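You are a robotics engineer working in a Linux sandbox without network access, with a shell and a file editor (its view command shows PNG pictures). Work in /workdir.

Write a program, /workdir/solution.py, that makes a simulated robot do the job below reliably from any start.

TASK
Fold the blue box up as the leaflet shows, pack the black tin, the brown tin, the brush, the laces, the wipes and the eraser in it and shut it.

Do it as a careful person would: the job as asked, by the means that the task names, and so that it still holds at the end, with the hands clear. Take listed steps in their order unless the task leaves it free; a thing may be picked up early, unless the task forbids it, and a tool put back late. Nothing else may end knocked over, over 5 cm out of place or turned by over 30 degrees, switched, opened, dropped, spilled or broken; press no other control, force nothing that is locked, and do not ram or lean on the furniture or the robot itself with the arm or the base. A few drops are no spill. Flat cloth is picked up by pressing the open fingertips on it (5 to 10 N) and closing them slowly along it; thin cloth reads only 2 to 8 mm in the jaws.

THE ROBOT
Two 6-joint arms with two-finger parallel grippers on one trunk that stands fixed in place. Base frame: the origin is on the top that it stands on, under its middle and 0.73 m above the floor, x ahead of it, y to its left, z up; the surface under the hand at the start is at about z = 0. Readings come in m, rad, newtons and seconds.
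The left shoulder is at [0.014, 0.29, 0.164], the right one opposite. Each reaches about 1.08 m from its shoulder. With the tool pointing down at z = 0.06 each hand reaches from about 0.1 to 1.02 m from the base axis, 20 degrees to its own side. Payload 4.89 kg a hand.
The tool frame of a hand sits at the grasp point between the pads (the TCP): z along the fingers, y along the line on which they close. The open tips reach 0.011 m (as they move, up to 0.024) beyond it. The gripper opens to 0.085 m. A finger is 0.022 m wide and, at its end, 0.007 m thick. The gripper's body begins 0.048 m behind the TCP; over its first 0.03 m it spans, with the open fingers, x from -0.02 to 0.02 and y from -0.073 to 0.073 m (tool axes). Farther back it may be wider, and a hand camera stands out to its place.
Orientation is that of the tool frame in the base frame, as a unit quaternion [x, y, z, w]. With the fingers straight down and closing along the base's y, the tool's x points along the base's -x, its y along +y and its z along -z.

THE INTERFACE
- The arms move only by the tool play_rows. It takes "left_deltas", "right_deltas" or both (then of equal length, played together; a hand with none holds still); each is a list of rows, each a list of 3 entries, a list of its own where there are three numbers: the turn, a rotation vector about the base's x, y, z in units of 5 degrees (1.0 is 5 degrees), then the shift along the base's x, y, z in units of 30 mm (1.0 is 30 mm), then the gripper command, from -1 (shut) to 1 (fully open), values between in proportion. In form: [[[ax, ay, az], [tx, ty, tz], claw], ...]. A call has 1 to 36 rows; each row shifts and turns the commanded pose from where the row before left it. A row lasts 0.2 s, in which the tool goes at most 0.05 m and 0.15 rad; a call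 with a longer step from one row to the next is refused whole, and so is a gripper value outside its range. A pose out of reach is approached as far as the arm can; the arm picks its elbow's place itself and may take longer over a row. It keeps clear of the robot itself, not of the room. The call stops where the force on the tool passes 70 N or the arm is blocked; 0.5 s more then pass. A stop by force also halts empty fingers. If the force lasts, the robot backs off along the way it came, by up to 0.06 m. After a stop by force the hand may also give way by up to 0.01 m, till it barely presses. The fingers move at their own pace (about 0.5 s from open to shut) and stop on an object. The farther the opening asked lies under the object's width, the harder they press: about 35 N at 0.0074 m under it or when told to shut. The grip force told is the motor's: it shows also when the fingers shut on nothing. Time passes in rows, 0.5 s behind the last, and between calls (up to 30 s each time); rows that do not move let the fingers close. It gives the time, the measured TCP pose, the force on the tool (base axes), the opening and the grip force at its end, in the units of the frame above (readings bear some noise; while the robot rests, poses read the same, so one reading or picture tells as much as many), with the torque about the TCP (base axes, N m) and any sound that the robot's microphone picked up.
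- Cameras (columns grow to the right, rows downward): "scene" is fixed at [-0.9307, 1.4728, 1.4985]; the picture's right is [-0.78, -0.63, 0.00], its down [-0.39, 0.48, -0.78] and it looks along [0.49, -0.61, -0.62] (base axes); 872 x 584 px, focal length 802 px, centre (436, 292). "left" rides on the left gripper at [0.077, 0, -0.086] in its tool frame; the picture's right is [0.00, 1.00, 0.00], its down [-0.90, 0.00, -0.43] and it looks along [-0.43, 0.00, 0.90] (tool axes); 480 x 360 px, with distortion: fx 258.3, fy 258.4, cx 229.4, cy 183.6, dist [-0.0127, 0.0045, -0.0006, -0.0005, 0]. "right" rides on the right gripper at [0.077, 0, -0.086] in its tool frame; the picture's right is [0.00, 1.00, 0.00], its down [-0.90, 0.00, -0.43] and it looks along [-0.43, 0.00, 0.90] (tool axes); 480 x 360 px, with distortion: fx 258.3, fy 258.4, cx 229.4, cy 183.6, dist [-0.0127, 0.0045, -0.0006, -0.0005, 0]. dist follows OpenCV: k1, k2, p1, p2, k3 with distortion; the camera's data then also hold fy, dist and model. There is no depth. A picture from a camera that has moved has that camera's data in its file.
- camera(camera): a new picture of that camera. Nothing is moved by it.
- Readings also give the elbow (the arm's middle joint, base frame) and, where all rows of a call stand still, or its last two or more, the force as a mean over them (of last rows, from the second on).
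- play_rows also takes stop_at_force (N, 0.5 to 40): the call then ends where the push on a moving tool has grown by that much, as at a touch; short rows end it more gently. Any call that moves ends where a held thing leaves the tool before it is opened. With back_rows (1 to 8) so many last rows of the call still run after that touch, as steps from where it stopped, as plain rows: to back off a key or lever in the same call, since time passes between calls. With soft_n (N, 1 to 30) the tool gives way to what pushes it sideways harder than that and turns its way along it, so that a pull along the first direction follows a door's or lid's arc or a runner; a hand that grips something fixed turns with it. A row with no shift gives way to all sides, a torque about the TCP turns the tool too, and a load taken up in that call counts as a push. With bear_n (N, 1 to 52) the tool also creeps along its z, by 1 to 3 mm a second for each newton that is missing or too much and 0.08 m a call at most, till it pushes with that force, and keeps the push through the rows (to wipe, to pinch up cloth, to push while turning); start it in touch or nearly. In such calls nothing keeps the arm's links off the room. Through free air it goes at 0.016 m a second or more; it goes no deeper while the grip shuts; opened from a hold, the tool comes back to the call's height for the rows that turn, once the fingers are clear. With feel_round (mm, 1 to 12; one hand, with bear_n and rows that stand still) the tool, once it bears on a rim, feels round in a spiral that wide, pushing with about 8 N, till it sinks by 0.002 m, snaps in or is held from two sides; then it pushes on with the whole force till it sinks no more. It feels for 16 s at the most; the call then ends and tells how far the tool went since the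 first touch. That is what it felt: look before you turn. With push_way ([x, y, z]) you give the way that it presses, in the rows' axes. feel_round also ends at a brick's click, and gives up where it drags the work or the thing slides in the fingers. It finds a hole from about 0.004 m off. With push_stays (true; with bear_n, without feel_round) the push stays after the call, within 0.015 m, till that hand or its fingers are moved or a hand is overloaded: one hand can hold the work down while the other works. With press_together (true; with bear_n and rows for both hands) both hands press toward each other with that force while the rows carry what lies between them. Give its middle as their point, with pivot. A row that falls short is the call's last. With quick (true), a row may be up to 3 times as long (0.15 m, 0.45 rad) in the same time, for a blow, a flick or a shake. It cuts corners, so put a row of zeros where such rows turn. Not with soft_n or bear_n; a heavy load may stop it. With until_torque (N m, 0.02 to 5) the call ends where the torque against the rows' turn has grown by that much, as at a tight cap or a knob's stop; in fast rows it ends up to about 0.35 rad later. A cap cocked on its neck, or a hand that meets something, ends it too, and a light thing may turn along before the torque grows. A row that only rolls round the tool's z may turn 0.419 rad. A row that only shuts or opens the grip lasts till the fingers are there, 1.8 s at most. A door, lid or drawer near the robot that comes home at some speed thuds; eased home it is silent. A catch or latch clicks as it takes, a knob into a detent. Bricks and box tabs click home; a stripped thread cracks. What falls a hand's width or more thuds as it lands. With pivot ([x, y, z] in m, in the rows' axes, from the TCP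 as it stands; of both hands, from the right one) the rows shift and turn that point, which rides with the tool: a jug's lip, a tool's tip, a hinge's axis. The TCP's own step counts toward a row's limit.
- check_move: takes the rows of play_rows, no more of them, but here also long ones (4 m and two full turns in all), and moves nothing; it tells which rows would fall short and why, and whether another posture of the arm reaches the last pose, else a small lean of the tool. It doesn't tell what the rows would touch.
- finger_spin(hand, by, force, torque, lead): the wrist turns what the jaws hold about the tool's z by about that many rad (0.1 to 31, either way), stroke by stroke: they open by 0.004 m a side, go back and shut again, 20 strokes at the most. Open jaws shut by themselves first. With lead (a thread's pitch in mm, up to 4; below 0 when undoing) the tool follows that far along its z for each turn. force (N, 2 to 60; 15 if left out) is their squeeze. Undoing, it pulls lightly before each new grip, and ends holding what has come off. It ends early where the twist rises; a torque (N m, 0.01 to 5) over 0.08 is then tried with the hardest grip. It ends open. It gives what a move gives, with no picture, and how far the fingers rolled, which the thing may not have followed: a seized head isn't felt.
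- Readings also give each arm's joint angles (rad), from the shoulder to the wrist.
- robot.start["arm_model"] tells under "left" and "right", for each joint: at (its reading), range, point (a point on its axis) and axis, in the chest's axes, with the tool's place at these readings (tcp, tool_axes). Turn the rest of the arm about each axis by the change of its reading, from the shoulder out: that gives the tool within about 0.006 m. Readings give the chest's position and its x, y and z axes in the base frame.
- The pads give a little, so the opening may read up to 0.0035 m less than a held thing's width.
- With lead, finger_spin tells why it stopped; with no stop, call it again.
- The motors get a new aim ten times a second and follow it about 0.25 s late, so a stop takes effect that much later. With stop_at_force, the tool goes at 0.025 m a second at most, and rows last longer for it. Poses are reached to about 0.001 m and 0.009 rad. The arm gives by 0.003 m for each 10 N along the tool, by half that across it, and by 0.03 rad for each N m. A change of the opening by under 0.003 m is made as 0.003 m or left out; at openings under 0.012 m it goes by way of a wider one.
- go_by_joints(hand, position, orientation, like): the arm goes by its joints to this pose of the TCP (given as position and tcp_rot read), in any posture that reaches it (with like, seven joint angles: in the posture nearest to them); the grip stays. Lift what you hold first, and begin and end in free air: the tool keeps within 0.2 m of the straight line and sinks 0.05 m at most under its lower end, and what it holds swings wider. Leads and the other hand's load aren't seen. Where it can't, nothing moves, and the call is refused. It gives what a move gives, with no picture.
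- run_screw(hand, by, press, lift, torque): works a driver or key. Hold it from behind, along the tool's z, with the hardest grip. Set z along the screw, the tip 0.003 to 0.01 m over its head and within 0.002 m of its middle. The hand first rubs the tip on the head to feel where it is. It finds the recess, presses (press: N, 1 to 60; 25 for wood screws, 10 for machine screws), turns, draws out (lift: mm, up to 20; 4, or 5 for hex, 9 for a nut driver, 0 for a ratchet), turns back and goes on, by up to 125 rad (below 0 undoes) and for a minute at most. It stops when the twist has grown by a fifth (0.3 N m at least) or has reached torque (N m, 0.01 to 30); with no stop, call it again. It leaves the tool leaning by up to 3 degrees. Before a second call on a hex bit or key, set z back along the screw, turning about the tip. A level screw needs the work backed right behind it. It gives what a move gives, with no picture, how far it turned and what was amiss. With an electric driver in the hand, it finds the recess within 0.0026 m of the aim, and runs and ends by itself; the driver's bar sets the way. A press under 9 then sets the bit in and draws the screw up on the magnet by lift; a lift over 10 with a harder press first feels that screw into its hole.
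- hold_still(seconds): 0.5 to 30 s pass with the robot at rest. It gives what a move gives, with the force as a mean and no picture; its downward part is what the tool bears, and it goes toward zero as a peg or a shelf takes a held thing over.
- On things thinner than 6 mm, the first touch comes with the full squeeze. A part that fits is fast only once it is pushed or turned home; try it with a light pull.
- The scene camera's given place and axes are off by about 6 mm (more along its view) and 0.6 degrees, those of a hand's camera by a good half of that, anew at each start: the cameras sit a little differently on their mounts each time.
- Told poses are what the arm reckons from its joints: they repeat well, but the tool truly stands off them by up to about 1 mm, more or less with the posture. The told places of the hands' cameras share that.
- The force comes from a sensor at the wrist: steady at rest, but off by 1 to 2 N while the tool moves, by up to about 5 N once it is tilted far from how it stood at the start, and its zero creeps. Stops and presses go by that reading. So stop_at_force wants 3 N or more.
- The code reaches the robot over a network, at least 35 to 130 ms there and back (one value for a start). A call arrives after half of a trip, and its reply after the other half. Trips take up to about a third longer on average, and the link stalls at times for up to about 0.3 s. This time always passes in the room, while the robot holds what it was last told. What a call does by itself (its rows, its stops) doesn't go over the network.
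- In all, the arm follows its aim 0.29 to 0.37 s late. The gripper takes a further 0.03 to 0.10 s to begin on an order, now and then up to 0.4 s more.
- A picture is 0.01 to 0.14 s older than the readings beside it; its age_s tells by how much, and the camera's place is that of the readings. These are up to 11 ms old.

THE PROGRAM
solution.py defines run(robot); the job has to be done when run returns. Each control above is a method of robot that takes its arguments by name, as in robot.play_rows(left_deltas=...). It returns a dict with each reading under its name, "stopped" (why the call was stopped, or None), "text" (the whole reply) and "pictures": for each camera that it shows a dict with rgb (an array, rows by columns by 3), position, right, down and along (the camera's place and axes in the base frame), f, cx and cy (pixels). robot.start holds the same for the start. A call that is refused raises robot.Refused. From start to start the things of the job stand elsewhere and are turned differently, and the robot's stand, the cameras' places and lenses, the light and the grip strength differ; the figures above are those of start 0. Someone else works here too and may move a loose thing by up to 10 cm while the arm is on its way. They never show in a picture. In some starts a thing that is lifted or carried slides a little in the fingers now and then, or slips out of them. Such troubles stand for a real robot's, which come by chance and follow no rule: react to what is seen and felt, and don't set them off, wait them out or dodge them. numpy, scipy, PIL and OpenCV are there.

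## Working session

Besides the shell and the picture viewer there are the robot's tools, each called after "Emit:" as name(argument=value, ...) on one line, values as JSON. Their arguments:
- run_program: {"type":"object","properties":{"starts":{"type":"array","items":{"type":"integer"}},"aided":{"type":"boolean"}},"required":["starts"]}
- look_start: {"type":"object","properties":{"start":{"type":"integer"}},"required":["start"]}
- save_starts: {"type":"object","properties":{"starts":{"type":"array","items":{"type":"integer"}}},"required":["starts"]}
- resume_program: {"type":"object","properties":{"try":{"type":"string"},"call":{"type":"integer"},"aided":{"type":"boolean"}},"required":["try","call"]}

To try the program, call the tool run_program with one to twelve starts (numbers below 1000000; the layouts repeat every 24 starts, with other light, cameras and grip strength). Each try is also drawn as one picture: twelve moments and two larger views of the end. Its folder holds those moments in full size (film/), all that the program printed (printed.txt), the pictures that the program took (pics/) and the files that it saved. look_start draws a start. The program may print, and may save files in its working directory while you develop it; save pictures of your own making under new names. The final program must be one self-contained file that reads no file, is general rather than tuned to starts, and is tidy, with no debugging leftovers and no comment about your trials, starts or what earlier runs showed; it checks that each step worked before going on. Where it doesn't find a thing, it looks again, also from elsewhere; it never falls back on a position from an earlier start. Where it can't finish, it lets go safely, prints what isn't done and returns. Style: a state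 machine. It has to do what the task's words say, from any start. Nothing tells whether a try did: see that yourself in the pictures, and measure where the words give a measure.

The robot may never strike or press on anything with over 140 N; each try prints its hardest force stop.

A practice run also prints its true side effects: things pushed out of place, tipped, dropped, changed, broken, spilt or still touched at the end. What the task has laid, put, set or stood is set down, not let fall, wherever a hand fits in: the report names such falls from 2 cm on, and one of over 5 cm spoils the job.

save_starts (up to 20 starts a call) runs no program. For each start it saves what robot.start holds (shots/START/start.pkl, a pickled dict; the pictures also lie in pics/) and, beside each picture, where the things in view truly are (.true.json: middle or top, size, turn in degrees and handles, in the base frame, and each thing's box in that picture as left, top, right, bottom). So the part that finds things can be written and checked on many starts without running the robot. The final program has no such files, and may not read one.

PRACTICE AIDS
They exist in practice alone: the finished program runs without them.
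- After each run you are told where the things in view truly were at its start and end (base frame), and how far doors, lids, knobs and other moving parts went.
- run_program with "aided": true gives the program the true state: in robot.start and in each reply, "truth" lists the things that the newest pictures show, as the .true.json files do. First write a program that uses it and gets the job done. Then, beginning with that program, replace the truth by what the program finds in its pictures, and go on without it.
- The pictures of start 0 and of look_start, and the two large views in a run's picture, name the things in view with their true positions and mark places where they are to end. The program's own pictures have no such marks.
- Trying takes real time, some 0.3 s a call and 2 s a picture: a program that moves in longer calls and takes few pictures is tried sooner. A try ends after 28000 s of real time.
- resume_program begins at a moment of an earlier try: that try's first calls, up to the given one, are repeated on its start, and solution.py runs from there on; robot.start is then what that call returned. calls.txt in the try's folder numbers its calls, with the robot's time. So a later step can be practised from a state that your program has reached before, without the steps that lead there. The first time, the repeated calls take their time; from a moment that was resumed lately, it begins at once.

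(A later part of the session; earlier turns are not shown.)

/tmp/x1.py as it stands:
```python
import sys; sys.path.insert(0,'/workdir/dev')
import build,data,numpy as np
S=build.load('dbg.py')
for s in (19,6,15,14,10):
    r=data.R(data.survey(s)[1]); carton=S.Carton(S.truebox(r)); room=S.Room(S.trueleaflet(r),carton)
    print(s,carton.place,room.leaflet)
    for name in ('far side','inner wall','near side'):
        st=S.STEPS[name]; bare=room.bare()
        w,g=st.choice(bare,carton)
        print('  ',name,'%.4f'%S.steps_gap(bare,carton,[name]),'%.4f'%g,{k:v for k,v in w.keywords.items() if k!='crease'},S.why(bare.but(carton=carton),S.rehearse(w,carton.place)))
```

View /tmp/m.png

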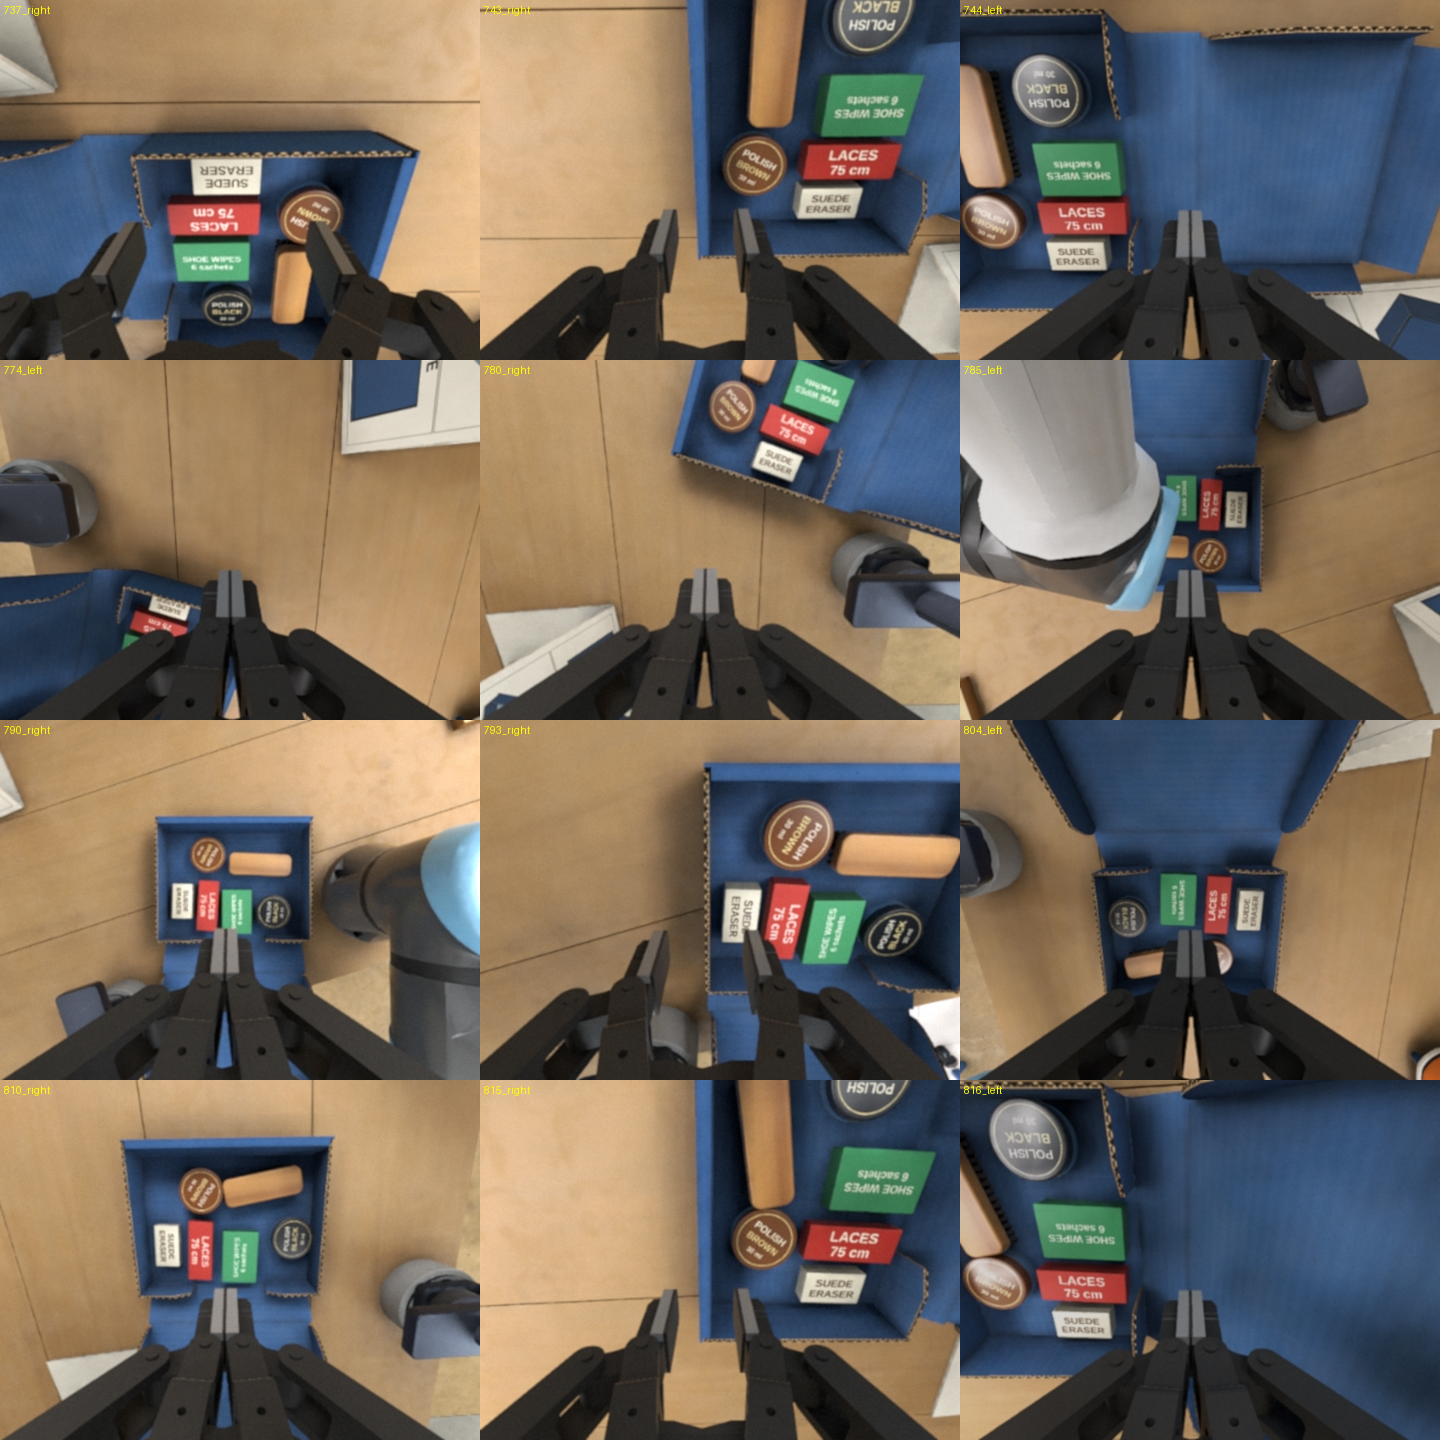

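```bash
cd /workdir && cat dev/log.py dev/resume.py dev/dbg.py dev/x1.py dev/build.py; ls dev; cat dev/cfg.py | cut -c1-300 | head -20
```

```text
# ---------------------------------------------------------------- logging wrappers (dev)
import time as _t
import sys as _sys, builtins as _b
LOG=[]; STOP_AFTER=None; TRACE=[]
def tr(*a,**k): TRACE.append(' '.join(map(str,a)))
def print(*a,**k): tr(*a); _b.print(*[str(x)[:150] for x in a])
class Spy:
    def __init__(s,robot): s.r=robot; s.start=robot.start; s.Refused=robot.Refused; s.n=0; s.T={}; s.now={}; s.last={}; s.t=0; s.note(robot.start)
    def note(s,r):
        if r.get('truth'):
            s.now={x['name']:x for x in r['truth'] if x['name']!='leaflet' or abs(x['centre'][1])<.6}; s.T.update(s.now)
        if 't' in r: s.t=r['t']
    def __getattr__(s,k):
        f=getattr(s.r,k)
        def g(**kw):
            r=f(**kw); s.n+=1; s.note(r)
            if k in('play_rows','hold_still'):
                fr=_sys._getframe(1); ch=[]
                while fr and len(ch)<2:
                    if fr.f_code.co_name not in('go','wait','grip','bear','g'): ch.append('%s:%d'%(fr.f_code.co_name,fr.f_lineno))
                    fr=fr.f_back
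                c=JOB.cell; old=c.reply; c.reply=r; o=[]; part=_sys._getframe(1).f_locals.get('part')
                for h in 'AB':
                    mv=part and h in part[-1]
                    if mv or np.linalg.norm(c.force(h))>4:
                        keep_=c.aim[h]
                        if mv: c.aim[h]=part[-1][h]
                        a=c.aim[h]; m=c.measured(h); c.aim[h]=keep_
                        o.append('%s%s(%.0f %.0f %.1f y%.0f l%.0f w%.0f) d(%.1f %.1f %.1f) F(%.0f %.0f %.0f) w%.1f'%(h,'' if mv else '*',*np.array(a.point)*1e3,a.yaw,np.linalg.norm(a.lean),a.width*1e3,*(m.point-a.point)*1e3,*c.force(h),c.opening(h)*1e3))
                c.reply=old
                for n,t in s.T.items():
                    if 'now' in t and n.startswith('blue') and abs(t['now']-s.last.get(n,0))>.9: s.last[n]=t['now']; o.append('%s:%.0f'%(SHORT.get(n[9:],''.join(k[0] for k in n[9:].split()).upper()),t['now']))
                b=s.T.get('blue box')
                if b and np.abs(np.subtract(b['centre'],s.last.get('c',0))).max()>.0015: s.last['c']=b['centre']; o.append('box %.0f %.0f %.0f'%(b['centre'][0]*1e3,b['centre'][1]*1e3*c.mirror[1,1],b['centre'][2]*1e3))
                tr('  ',s.n,ch[0].split(':')[0][:9],len(part) if part else '',*o,r.get('heard') or '')
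                if r.get('stopped') or 'reach' in r['text']: tr('      !',' / '.join(l for l in r['text'].split('\n') if ':' not in l[:22] or 'reach' in l or 'stop' in l)[:330])
            if k=='check_move' and 'fall short' in r['text']: tr('      ?',s.n,r['text'][:260])
            return r
        return g
_pic=Cell.picture
def picture(self,hand,level=0.0):
    v=_pic(self,hand,level); v.truth=dict(self.robot.T); v.now=list(self.robot.now); return v
Cell.picture=picture
def pack_view(v): return dict(hand=v.hand,mount=v.mount.copy(),rgb=np.uint8(v.rgb+.5),position=v.position,axes=v.axes,focal=v.focal,centre=v.centre,dist=v.dist,clear=v.clear>.5)
def plain(c): return (tuple(map(float,astuple(c.place))),dict(c.angles))
def boxerr(cell,c):
    if 'blue box' not in cell.robot.T: return ''
    cell.T=cell.robot.T; t=truebox(cell); return 'err(%.1f %.1f %.1f)'%((c.place.x-t.x)*1e3,(c.place.y-t.y)*1e3,wrap(c.place.yaw-t.yaw))
def keep(kind,cell,views,expected):
    LOG.append(dict(kind=kind,subject=JOB.subject,views=[pack_view(v) for v in views],truth=dict(cell.robot.T),expected=plain(expected),mirrored=cell.mirrored,items={n:astuple(p) for n,p in cell.room.items.items()}))
_see=Cell.see_box
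def see_box(self,shapes,*a,**k):
    r=_see(self,shapes,*a,**k); keep('look',self,r,shapes[0]); c=self.room.carton
    tr('    look %.0f,%.0f,%.1f'%(c.place.x*1e3,c.place.y*1e3,c.place.yaw),boxerr(self,c),'|',angs(self.robot.T).split(' ',4)[-1]); return r
Cell.see_box=see_box
FIT=[]; _loc=locate_carton
def locate_carton(views,*a,**k):
    r=_loc(views,*a,**k); FIT[:]=[(r,views)]; return r
_gl=Cell.glance
def glance(self,hands):
    try: _gl(self,hands)
    finally:
        keep('glance',self,FIT[-1][1],self.room.carton); tr('    glance apart %.1f'%(FIT[-1][0].apart(self.room.carton.place)*1e3))
Cell.glance=glance
_pa=panel_angle
def panel_angle(v,c,n):
    r=_pa(v,c,n); tr('    angle',n,r); return r
_fi=find_items
def find_items(views,room,names,*a,**k):
    SC.clear(); r=_fi(views,room,names,*a,**k)
    if len(views)>1 and JOB.far: keep('search',JOB.cell,views,room.carton); tr('    wide',names,np.round(SC,2),{n:(np.round(astuple(p),3),r.kinds[n].height) for n,p in r.items.items() if n in names})
    return r
SC=[]; _rated=rated
def rated(*a):
    r=_rated(*a); SC.append(r[0]); return r
_si=Cell.find_near
def find_near(self,view,name,place):
    SC.clear(); r=_si(self,view,name,place); sc=max(SC); r or keep('miss '+name,self,[view],self.room.carton); self.T=self.robot.T; t=trueitems(self).get(name)
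    tr('    see',name,'score %.2f'%sc,r and 'off(%.1f %.1f %.1f)'%((r.x-place.x)*1e3,(r.y-place.y)*1e3,r.yaw-place.yaw),r and t and 'err(%.1f %.1f %.1f)'%((r.x-t.x)*1e3,(r.y-t.y)*1e3,0 if 'tin' in name else wrap(r.yaw-t.yaw,180))); return r
Cell.find_near=find_near
def traced(name):
    f=getattr(Job,name)
    def g(self):
        if name not in('decide','check'): tr('[%d t%.0f]'%(self.cell.robot.n,self.cell.robot.t),name,self.subject or '',flush=True)
        r=f(self)
        if name=='survey':
            c=self.cell; c.T=c.robot.T; T=trueitems(c)
            tr('    box',boxerr(c,c.room.carton),'leaflet',c.room.leaflet and np.round(astuple(c.room.leaflet),3),{n:round(float(np.hypot(p.x-T[n].x,p.y-T[n].y))*1e3) if n in T else '' for n,p in c.room.items.items()})
        if name=='decide':
            c=self.cell; SAVED[c.robot.n]=dict(left=list(self.left),far=self.far,mirrored=c.mirrored,mounts={h:m.copy() for h,m in c.mounts.items()},leaflet=c.room.leaflet and astuple(c.room.leaflet),carton=plain(c.room.carton),items={n:astuple(p) for n,p in c.room.items.items()},widths={h:p.width for h,p in c.aim.items()})
            if STOP_AFTER and STOP_AFTER not in self.left: return State.DONE
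        return r
    setattr(Job,name,g)
SAVED={}; RESUME=None
for _s in State:
    if _s is not State.DONE: traced(_s.name.lower())
def run(robot):
    global JOB
    JOB=Job(Spy(robot))
    if RESUME:
        n,d=RESUME; c=JOB.cell; c.robot.n=n; c.set_sides(d['mirrored']); c.mounts={h:np.array(m) for h,m in d['mounts'].items()}; JOB.left=d['left']; JOB.far=d['far']
        c.aim={h:p.opened(d['widths'][h]) for h,p in c.aim.items()}
        c.room=Room(d['leaflet'] and Place(*d['leaflet']),Carton(Place(*d['carton'][0]),d['carton'][1]),{n:Place(*p) for n,p in d['items'].items()}); Job.survey=lambda self: State.PLAN
    try: JOB.run()
    finally:
        pickle.dump(SAVED,open('saved.pkl','wb')); open('trace.txt','w').write('\n'.join(TRACE))
        if LOG and JOB.cell.robot.T: pickle.dump(LOG,open('log.pkl','wb'))
import sys,glob,pickle,numpy as np
# usage: resume.py RUN CALL [STOP_AFTER] -> dev/cfg.py
run='/workdir/runs/'+sys.argv[1]; D=pickle.load(open(run+'/saved.pkl','rb'))
if len(sys.argv)<3: print({n:d['left'][:1] for n,d in D.items()}); sys.exit()
def pl(x):
    if isinstance(x,dict): return {k:pl(v) for k,v in x.items()}
    if isinstance(x,(list,tuple,np.ndarray)): return [pl(v) for v in x]
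    return x.item() if isinstance(x,np.generic) else x
open('/workdir/dev/cfg.py','w').write('RESUME=(%s,%r)\nSTOP_AFTER=%r\n'%(sys.argv[2],pl(D[int(sys.argv[2])]),sys.argv[3] if len(sys.argv)>3 else None))

# ---------------------------------------------------------------- dev helpers
import pickle
np.set_printoptions(precision=4,suppress=True,linewidth=200)
SHORT={'front wall':'FW','back wall':'BW','wall top':'WT','inner wall':'IW','lid':'LID','lid flap':'FLAP','left lid wing':'LW','right lid wing':'RW'}
def things(rig,reply=None):
    t=(reply or rig.reply).get('truth') or []
    rig.T=getattr(rig,'T',{})
    t=[x for x in t if x['name']!='leaflet' or abs(x['centre'][1])<.6]
    for x in t: rig.T[x['name']]=x
    return {x['name']:x for x in t}
def snap(rig,*cams,save=None):
    T={}
    for c in cams or ('scene',):
        c=rig.side.get(c,c); r=rig.robot.camera(camera=c); T.update(things(rig,r))
        if save: pickle.dump((dict(r['pictures'][c]),r.get('truth')),open(save+'_'+c+'.pkl','wb'))
    return T
def angs(T):
    b=T.get('blue box')
    return ('box %s %s %s '%(b['centre'],b['yaw'],b['tilt']) if b else '')+' '.join('%s:%g'%(SHORT.get(n[9:],''.join(k[0] for k in n[9:].split()).upper()),t['now']) for n,t in sorted(T.items()) if 'now' in t and n.startswith('blue') and abs(t['now'])>0.5)
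def see(rig,*cams): print('   ',angs(snap(rig,*cams)))
def truebox(rig):
    b=rig.T['blue box']; m=rig.mirror[1,1]
    return Place(b['centre'][0],b['centre'][1]*m,wrap(b['yaw'] if m>0 else 180-b['yaw']))
def show(rig,box,tag,hands='AB'):
    snd=[l for l in rig.reply['text'].split('\n') if 'sound' in l or 'click' in l or 'hear' in l or 'short' in l]
    print(tag,*['%s %s F%s w%.4f'%(h,np.round(box.local(rig.measured(h).point)*1000,1),np.round(turn(-box.yaw)@rig.force(h),1),rig.opening(h)) for h in hands],snd or '','|',angs(things(rig)))

TN={}
def trueitems(rig):
    m=rig.mirror[1,1]; out={}
    for n in KINDS:
        t=rig.T.get(TN.get(n,n))
        if t: out[n]=Place(t['centre'][0],t['centre'][1]*m,0.0 if 'tin' in n else wrap(t['yaw']*m,180))
    return out
def trueleaflet(rig):
    t=rig.T.get('leaflet'); m=rig.mirror[1,1]
    if not t: return None
    p=Place(t['centre'][0],t['centre'][1]*m,wrap((t['yaw']+90)*m)); q=p.at(-0.0965,0)
    return Place(q[0],q[1],p.yaw)
def why(room,moments):
    best=(9,)
    for i,poses in enumerate(moments):
        bodies=[]
        for hand,pose in poses.items():
            f=hand_balls(pose); arm,reach=arm_balls(hand,pose); bodies.append(np.concatenate([f,arm]))
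            balls=np.concatenate([f,arm[3:]]); up=f[f[:,3]>.01]
            a=robot_distance(balls[:,:3])-balls[:,3]; b=room.distance(balls[:,:3])-balls[:,3]
            for n,g in (('reach',reach),('robot%d'%a.argmin(),a.min()),('room%d'%b.argmin(),b.min()),('table',(up[:,2]-up[:,3]).min()),('own arm',ball_gap(f,arm[:8])),('guard',own_gap(np.concatenate([f,arm[16:]]),arm[0,:3]))):
                best=min(best,(round(float(g),4),hand,n,i,len(moments)))
        if len(bodies)==2:
            a,b=bodies; d=np.linalg.norm(a[:,None,:3]-b[None,:,:3],axis=2)-a[:,None,3]-b[None,:,3]-.008
            best=min(best,(round(float(d.min()),4),'AB',str(tuple(int(k) for k in np.unravel_index(d.argmin(),d.shape))),i,len(moments)))
    return best

_rbw=raise_back_wall
def raise_back_wall(rig,box):
    _rbw(rig,box)
    if not isinstance(rig,Rehearsal) and rig.room.retry==0: raise Trouble('sabotage after raise')
_go=Rig.go
def go(self,**k):
    w=k.get('B')
    if self.room.retry==1 and isinstance(w,list) and len(w)==4 and k.get('step')==0.005: raise Trouble('sabotage before tuck')
    return _go(self,**k)
Cell.go=go
import glob,sys,types
def load(*extra):
    src=''.join(open(f).read() for f in sorted(glob.glob('/workdir/src/*.py')))+''.join(open('/workdir/dev/'+e).read() for e in extra)
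    open('/tmp/built.py','w').write(src)
    m=types.ModuleType('sol'); sys.modules['sol']=m; exec(compile(src,'/tmp/built.py','exec'),m.__dict__); return m
if __name__=='__main__':
    load(*sys.argv[1:]); open('/workdir/solution.py','w').write(open('/tmp/built.py').read())
b_arm_old.py
build.py
cfg.py
courses.pkl
data.py
dbg.py
e1.py
e10.py
e11.py
e12.py
e13.py
e14.py
e15.py
e16.py
e17.py
e18.py
e19.py
e2.py
e20.py
e21.py
e22.py
e23.py
e24.py
e25.py
e26.py
e27.py
e28.py
e29.py
e3.py
e30.py
e31.py
e32.py
e33.py
e34.py
e35.py
e36.py
e37.py
e38.py
e39.py
e4.py
e40.py
e41.py
e42.py
e43.py
e44.py
e45.py
e5.py
e6.py
e7.py
e8.py
e9.py
ed.py
f1.py
fake.py
layouts.py
lib.py
lib2.py
log.py
logs.py
mc.py
mont.py
mounts.pkl
ortho.py
pack.py
resume.py
s1.py
s2.py
sim.py
x1.py
x2.py
x3.py
x4.py
x5.py
x6.py
RESUME=(637,{'left': ['lid'], 'far': 0.45, 'mirrored': False, 'mounts': {'A': [0.0017087081995710413, 0.0008699619736598414, 0.005055545720152867, -0.00605527101756061, -0.020297023098432936, 0.19541363831409245], 'B': [0.006565366540585404, 0.003451116771863451, -0.0012634857086143972, -0.318372313
STOP_AFTER=None
```

```bash
cd /workdir && sed -n 420,748p src/d_plans.py
```

```text
    twist: float
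    lean: float = 0.0
    play: float = 0.024

    @property
    def span(self):
        return self.kind.width if self.kind.round or self.twist % 180 == 0 else self.kind.length

    def pose(self, place, rise=0.0):
        """The hand, shut on the item."""
        ahead, aside = arc(1.0, self.lean)
        z = max(self.kind.height - 0.004 - 0.008 * ahead, 0.003 + FINGER_HALF * abs(aside)) + rise
        way = place.way(self.twist)
        point = place.at(0, 0, z) - 0.008 * aside * way
        return unwound("B", Pose(point, place.yaw + self.twist, way * self.lean, self.span))

    def around(self, place):
        """The hand, open round the item."""
        return self.pose(place).opened(min(OPEN, self.span + self.play))

    def balls(self, pose):
        """The balls of the item, in the hand at a pose."""
        frame = Place(pose.point[0], pose.point[1], pose.yaw - self.twist)
        x, y = self.kind.length / 2 - 0.011, self.kind.width / 2 - 0.011
        return np.array([(*frame.at(i * x, j * y, pose.point[2]), 0.012) for i in (-1, 0, 1) for j in (-1, 1)])

    def taking_gap(self, room, place, floor=-1.0):
        pose = self.around(place)
        poses = [pose, pose.backed(0.035), pose.backed(HOVER), pose.shifted(UP * 0.045)]
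        return reaching_gap(room, place, poses, floor)

    def setting_gap(self, room, place, rise, floor=-1.0):
        pose = self.pose(place, rise).opened(self.span + 0.006)
        return reaching_gap(room, place, [pose, pose.shifted(UP * 0.03), pose.shifted(UP * HOVER)], floor)

    def into(self, slot):
        """The ways round in which the item can be set into a slot from this grasp."""
        kind = self.kind
        if abs(self.lean) > 24 or not kind.round and (self.twist % 180 != 0) != kind.by_ends:
            return []
        return [slot.frame(0.0, 0.0, flip - self.twist * kind.round) for flip in (0, 180)]


def grasps(kind):
    """All ways to hold an item, the plainest first."""
    twists = range(0, 360, 30) if kind.round else (0, 180, 90, 270) if kind.length < 0.07 else (0, 180)
    leans = [0] + [sign * lean for lean in (12, 24, 34, 42) for sign in (1, -1)]
    return [Grasp(kind, twist, lean, play) for lean in leans for play in (0.024, 0.014) for twist in twists]


def try_slot(rig, box, grasp, flip):
    pose = grasp.pose(grasp.into(box.frame(*astuple(grasp.kind.slot)))[flip], CARD)
    rig.go(B=[pose, pose.shifted(UP * HOVER)])


def packings(kind):
    return [partial(try_slot, grasp=Grasp(kind, 90 * kind.by_ends), flip=flip) for flip in (0, 1)]


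def inside_gap(box, kind, place):
    """How far an item stays within the part of the floor that the lid's flaps leave free."""
    return -block_distance(box.local(kind.rim(place)), (-0.098, -0.07, -1.0), (0.098, 0.081, 1.0)).max()


def is_packed(room, name):
    """Whether an item has been set down in the box."""
    return (room.carton.angle("wall top") > 60 and name not in room.fallen
            and inside_gap(room.carton.place, room.kinds[name], room.items[name]) > -0.003)


def free_slot(room, name):
    """An item's slot in the box, or the nearest one that has room, or else one on top of the others."""
    kind, box, others = room.kinds[name], room.carton.place, room.without(name).but(carton=None)
    reach = (kind.length if kind.by_ends else kind.width) / 2 + 0.014

    def gap_of(slot, _):
        hand = slot.frame(0.0, 0.0, 90 * kind.by_ends)
        fingers = [hand.at(x, y, 0.01) for x in (-FINGER_HALF, 0.0, FINGER_HALF) for y in (-reach, reach)]
        return min(inside_gap(box, kind, slot), others.distance(np.r_[kind.rim(slot), fingers]).min())

    usual = box.frame(*astuple(kind.slot))
    slots = itertools.product(np.arange(-0.08, 0.081, 0.004), np.arange(-0.056, 0.065, 0.004), (0.0, 90.0))
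    slot, gap = best_of([usual] + sorted((box.frame(*slot) for slot in slots), key=usual.apart), gap_of, 0.004)
    return slot if gap > 0.001 else box.frame(0.0, 0.005, kind.slot.yaw)


def packing_gap(room, grasp, slot, floor):
    """The hand's clearance from all but the items, whose slots leave room for it."""
    return grasp.setting_gap(room.but(items={}), slot, CARD, floor)


def packing(room, name):
    """The grasp and the slot for packing an item from where it lies; None where there is no room for that."""
    def gap_of(choice, floor):
        grasp, slot = choice
        gap = grasp.taking_gap(room.without(name), room.items[name], max(floor, LEAST))
        return gap if gap <= max(floor, LEAST) else min(gap, packing_gap(room, grasp, slot, floor))

    slot = free_slot(room, name)
    choices = [(grasp, way) for grasp in grasps(room.kinds[name]) for way in grasp.into(slot)]
    choice, gap = best_of(room.varied(choices), gap_of, 0.006)
    return choice if gap > LEAST else None


def when_packing(room, course, name):
    """The room as it will be when an item's turn comes."""
    box = course[name].place
    before = itertools.takewhile(lambda earlier: earlier != name, KINDS)
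    return room.but(carton=course[name]).having({n: box.frame(*astuple(KINDS[n].slot)) for n in before})


def table_reach(room):
    """How far ahead there is sure to be table, by the things that stand on it."""
    reaches = [room.carton.rim()[:, 0].max()] + [place.x + 0.015 for place in room.items.values()]
    return max(reaches + [0.45 if room.leaflet and room.leaflet.x > 0.2 else 0.0])


def table_gap(points, far):
    """How far points stay within the part of the table that is the job's, which reaches ahead to x = far."""
    return -block_distance(points, (TABLE_BACK - 0.03, TABLE_SIDE, -1.0), (far, 1.0, 1.0)).max()


def is_close(room, place, names):
    return any(place.apart(room.items[name], 0.0) < CLOSE for name in names)


def parking(room, name, far, sweep, course, crowded=()):
    """The grasp and the spot for setting an item aside, not close to the crowded items; None where there is none."""
    kind, others, then = room.kinds[name], room.without(name), when_packing(room, course, name).without(name)
    gaps = {grasp: grasp.taking_gap(others, room.items[name], LEAST) for grasp in room.varied(grasps(kind))}
    takes = [grasp for grasp, gap in gaps.items() if gap > max(LEAST, min(0.007, max(gaps.values()) - 0.002))]
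    slot = free_slot(then, name)
    packs = [Grasp(kind, 90 * kind.by_ends + flip, lean) for lean in (0, 12, -12) for flip in (0, 180)]
    packs = [grasp for grasp in packs if any(packing_gap(then, grasp, way, 0.005) > 0.005 for way in grasp.into(slot))]
    spots = itertools.product(np.arange(0.02, far, 0.015), np.arange(TABLE_SIDE, 0.3, 0.015), (0, 90, 45, -45))
    spots = [spot for spot in itertools.starmap(Place, spots) if takes and not is_close(room, spot, crowded)]
    for spot in sorted(spots, key=partial(PARK.apart, lever=0.01)):
        rim = kind.rim(spot)
        if table_gap(rim, far) < 0 or sweep.distance(rim).min() < 0.02 or others.distance(rim).min() < 0.032:
            continue
        if any(grasp.taking_gap(then, spot, ENOUGH) > ENOUGH for grasp in packs):
            for grasp, goal in itertools.product(takes[:8], (spot, spot.frame(0.0, 0.0, 180))):
                if grasp.setting_gap(others, goal, 0.0, ENOUGH) > ENOUGH:
                    return grasp, goal
    return None


def nudge(rig, _, start, stroke):
    """Push an item along the table with the shut fingers."""
    rig.travel("B", start.backed(0.05))
    rig.go(B=start, step=0.01, guard=8)
    rig.go(B=start.shifted(stroke), step=0.008, guard=15)
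    rig.go(B=[start.shifted(0.9 * stroke), start.shifted(0.9 * stroke).backed(0.06)], step=0.02)


def nudging(room, name, far):
    """A push that takes an item to where the hand can grasp it, and that spot; None where there is none."""
    kind, place, others = room.kinds[name], room.items[name], room.without(name)

    def lying_gap(spot):
        rim = kind.rim(spot)
        card = np.linalg.norm(rim[:, None, :2] - room.carton.rim()[:, :2], axis=2).min()
        return min(others.distance(rim).min(), robot_distance(rim).min(), card, table_gap(rim, far + 0.03))

    for length, angle in itertools.product((0.04, 0.07, 0.1, 0.13, 0.16), range(0, 360, 30 if kind.round else 90)):
        way = place.way(angle)
        spot = place.frame(*arc(length, angle))
        if (min(lying_gap(place.toward(spot, part)) for part in np.linspace(0.2, 1, 5)) < min(ENOUGH, lying_gap(place))
                or not any(grasp.taking_gap(others, spot, ENOUGH) > ENOUGH for grasp in grasps(kind))):
            continue
        half = (kind.width if angle % 180 else kind.length) / 2
        leans = [heading(toward) * lean for lean in (15, 30, 42) for toward in range(0, 360, 30)]
        starts = [unwound("B", Pose(place.at(0, 0, 0.012) - (half + back) * way, place.yaw + angle + twist, lean))
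                  for lean in leans for back in (0.02, 0.03) for twist in (0, 180, 90, 270)]

        def gap_of(start, floor):
            gap = room.least_gap([{"B": start}, {"B": start.backed(0.02)}], floor) + 0.003
            work = partial(nudge, start=start, stroke=(length + 0.008) * way)
            return gap if gap <= floor else min(gap, others.least_gap(rehearse(work, None), floor))

        start, gap = best_of(room.varied(starts), gap_of, 0.008)
        if gap > 0.005:
            return partial(nudge, start=start, stroke=(length + 0.008) * way), spot
    return None


def neighbours(room, names):
    """The other loose items that lie close to the named ones, the closest first."""
    close = [name for name, place in room.items.items()
             if name not in names and not is_packed(room, name) and is_close(room, place, names)]
    return sorted(close, key=lambda name: room.items[name].apart(room.items[names[0]], 0.0))


def in_the_way(room, sweep, course):
    """The loose items that lie where the work will pass, or that cannot be packed from where they lie."""
    return [name for name, kind in room.kinds.items() if name in course and not is_packed(room, name) and (
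        sweep.distance(kind.rim(room.items[name])).min() < 0.012
        or not packing(when_packing(room, course, name), name))]


# ---------------------------------------------------------------------------------------------
# The order of the work, and where on the table each step is done.


@dataclass(frozen=True)
class Step:
    """A piece of work: its variants (or what gives them for a box), a good place for the box, the angles that
    it leaves (first that which is measured), whether the hands keep off the walls that stand, and the angles
    that it may leave when it fails."""
    variants: object
    place: Place
    angles: dict = field(default_factory=dict)
    aloof: bool = False
    mishaps: tuple = ()

    def outcomes(self, carton):
        """The shapes that the work may leave a box in; first the one that it is to leave."""
        return [carton.bent(self.angles, part) for part in (1.0, 0.55, 0.1)] + list(map(carton.bent, self.mishaps))

    def choice(self, room, carton):
        walls = carton.bent(dict.fromkeys(self.angles, 0.0)) if self.aloof else None
        variants = self.variants(carton) if callable(self.variants) else self.variants
        return choose(room.but(carton=walls), variants, carton.place)


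MIDDLE, WINGS, FRONT = Place(0.2, 0.015, 8.0), Place(0.2, -0.06, 15.0), Place(0.22, -0.09, 0.0)
STEPS = {
    "far side": Step(side_folds("far side"), Place(0.14, 0.13, 5.0), {"far side": 79}, aloof=True),
    "near side": Step(side_folds("near side"), Place(0.2, 0.135, 10.0), {"near side": 79}, aloof=True),
    "far back ear": Step(ear_folds(1, 1), MIDDLE, {"far back ear": 87}),
    "far front ear": Step(ear_folds(1, -1), MIDDLE, {"far front ear": 87}),
    "near back ear": Step(ear_folds(-1, 1), MIDDLE, {"near back ear": 87}),
    "near front ear": Step(ear_folds(-1, -1), MIDDLE, {"near front ear": 87}),
    "inner wall": Step(inner_wall_folds(), MIDDLE, {"inner wall": 56, "wall top": 2}, aloof=True),
    "front wall": Step(front_works(raise_front_wall), MIDDLE, {"front wall": 50, "wall top": 2, "inner wall": 25}),
    "tabs": Step(front_works(lock_front_wall), MIDDLE,
                 {"front wall": 90, "wall top": 90, "inner wall": 90, "far side": 89, "near side": 89}),
    "far wing": Step(wing_folds("far wing", -0.025), WINGS, {"far wing": 91}, aloof=True),
    "near wing": Step(wing_folds("near wing", 0.025), WINGS, {"near wing": 91}, aloof=True),
    "flap": Step(flap_folds(), FRONT, {"flap": 58}, aloof=True),
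    **{name: Step(packings(kind), FRONT) for name, kind in KINDS.items()},
    "lid": Step(lid_works, FRONT, {"lid": 92, "back wall": 88, "flap": 88},
                mishaps=[{"back wall": wall, "lid": lid} for wall, lid in ((5, 22), (22, 50), (22, 0), (75, 70))]),
}


def choose(room, variants, box):
    """The variant of a piece of work that has room at the box's place, and its clearance."""
    return best_of(room.varied(variants), lambda work, floor: room.least_gap(rehearse(work, box), floor), ENOUGH)


def steps_gap(room, carton, names, floor=-1.0):
    """The clearance for some steps, all done where the box lies."""
    least = 1.0
    for name in names:
        angles = STEPS[name].angles
        for part in (0.25, 1.0, 1.6):
            rim = carton.bent(angles, part).rim()
            rim = rim[rim[:, 2] > 0.012]
            least = min([least, *room.distance(rim), *robot_distance(rim, WIDE_FOOT)])
        if least > floor:
            least = min(least, STEPS[name].choice(room, carton)[1])
        if least <= floor:
            break
        carton = carton.bent(angles)
    return least


def slide_gap(room, carton, goal):
    """The clearance for sliding the box to a place; it may stay as close to things as it starts."""
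    gaps = [room.carton_gap(carton.moved(carton.place.toward(goal, part))) for part in np.linspace(0, 1, 6)]
    return min(min(gaps) + max(0.0, ENOUGH - gaps[0]), gaps[-1], choose(room, drags(carton, goal), carton.place)[1])


def workplace(room, carton, names):
    """A place for some steps that the box can be slid to."""
    def gap_of(place, floor):
        gap = steps_gap(room, carton.moved(place), names, floor)
        return gap if gap <= floor or place == carton.place else min(gap, slide_gap(room, carton, place))

    near = STEPS[names[0]].place
    shifts = itertools.product((0, 0.01, -0.01, 0.02, -0.02, 0.035), (0, 0.015, -0.015, 0.03, -0.03), (0, 4, -4))
    places = sorted((Place(near.x + x, near.y + y, near.yaw + yaw) for x, y, yaw in shifts), key=near.apart)
    return best_of([carton.place] + places, gap_of, ENOUGH)[0]


def itinerary(room, names):
    """For each step in its order, the box as it is to lie before that step.

    A flat blank gives no hold, so the first panel is turned up where the blank lies.
    """
    room, carton, names, course, settled = room.bare(), room.carton, list(names), {}, None
    if not drags(carton, carton.place):
        first, _ = best_of([name for name in ("far side", "inner wall") if name in names],
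                           lambda name, floor: steps_gap(room, carton, [name], floor), ENOUGH)
        names.sort(key=lambda name: name != first)
    for index, name in enumerate(names):
        if STEPS[name].place != settled and drags(carton, carton.place):
            settled = STEPS[name].place
            carton = carton.moved(workplace(room, carton, [n for n in names[index:] if STEPS[n].place == settled]))
        course[name] = carton
        carton = carton.bent(STEPS[name].angles)
    return course


class Sweep:
    """The part of the table that the box and the hands will pass over while items lie about."""

    def __init__(self, room, course):
        self.grid, room, carton = Grid((-0.2, -0.7), (0.7, 0.7), 0.005), room.bare(), room.carton
        free = np.ones(self.grid.xy.shape[:2], np.uint8)
        for name, before in itertools.takewhile(lambda step: step[0] != "lid", course.items()):
            if before.place != carton.place:
                drag, _ = choose(room, drags(carton, before.place), carton.place)
                self.mark(free, drag, carton, carton.moved(before.place))
            self.mark(free, STEPS[name].choice(room, before)[0], before)
            carton = before.bent(STEPS[name].angles)
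        self.map = cv2.distanceTransform(free, cv2.DIST_L2, 5) * self.grid.cell

    def mark(self, free, work, *cartons):
        moments = rehearse(work, cartons[0].place)
        balls = np.concatenate([hand_balls(pose) for poses in moments for pose in poses.values()])
        low = balls[balls[:, 2] - balls[:, 3] < 0.035]
        points = [low[:, :3] + low[:, 3:] * heading(angle) for angle in range(0, 360, 45)]
        cells = self.grid.cells(np.concatenate(points + [carton.rim() for carton in cartons]))
        cv2.fillConvexPoly(free, cv2.convexHull(np.int32(np.round(cells))), 0)

    def distance(self, points):
        return sample(self.map, self.grid.cells(points))
```

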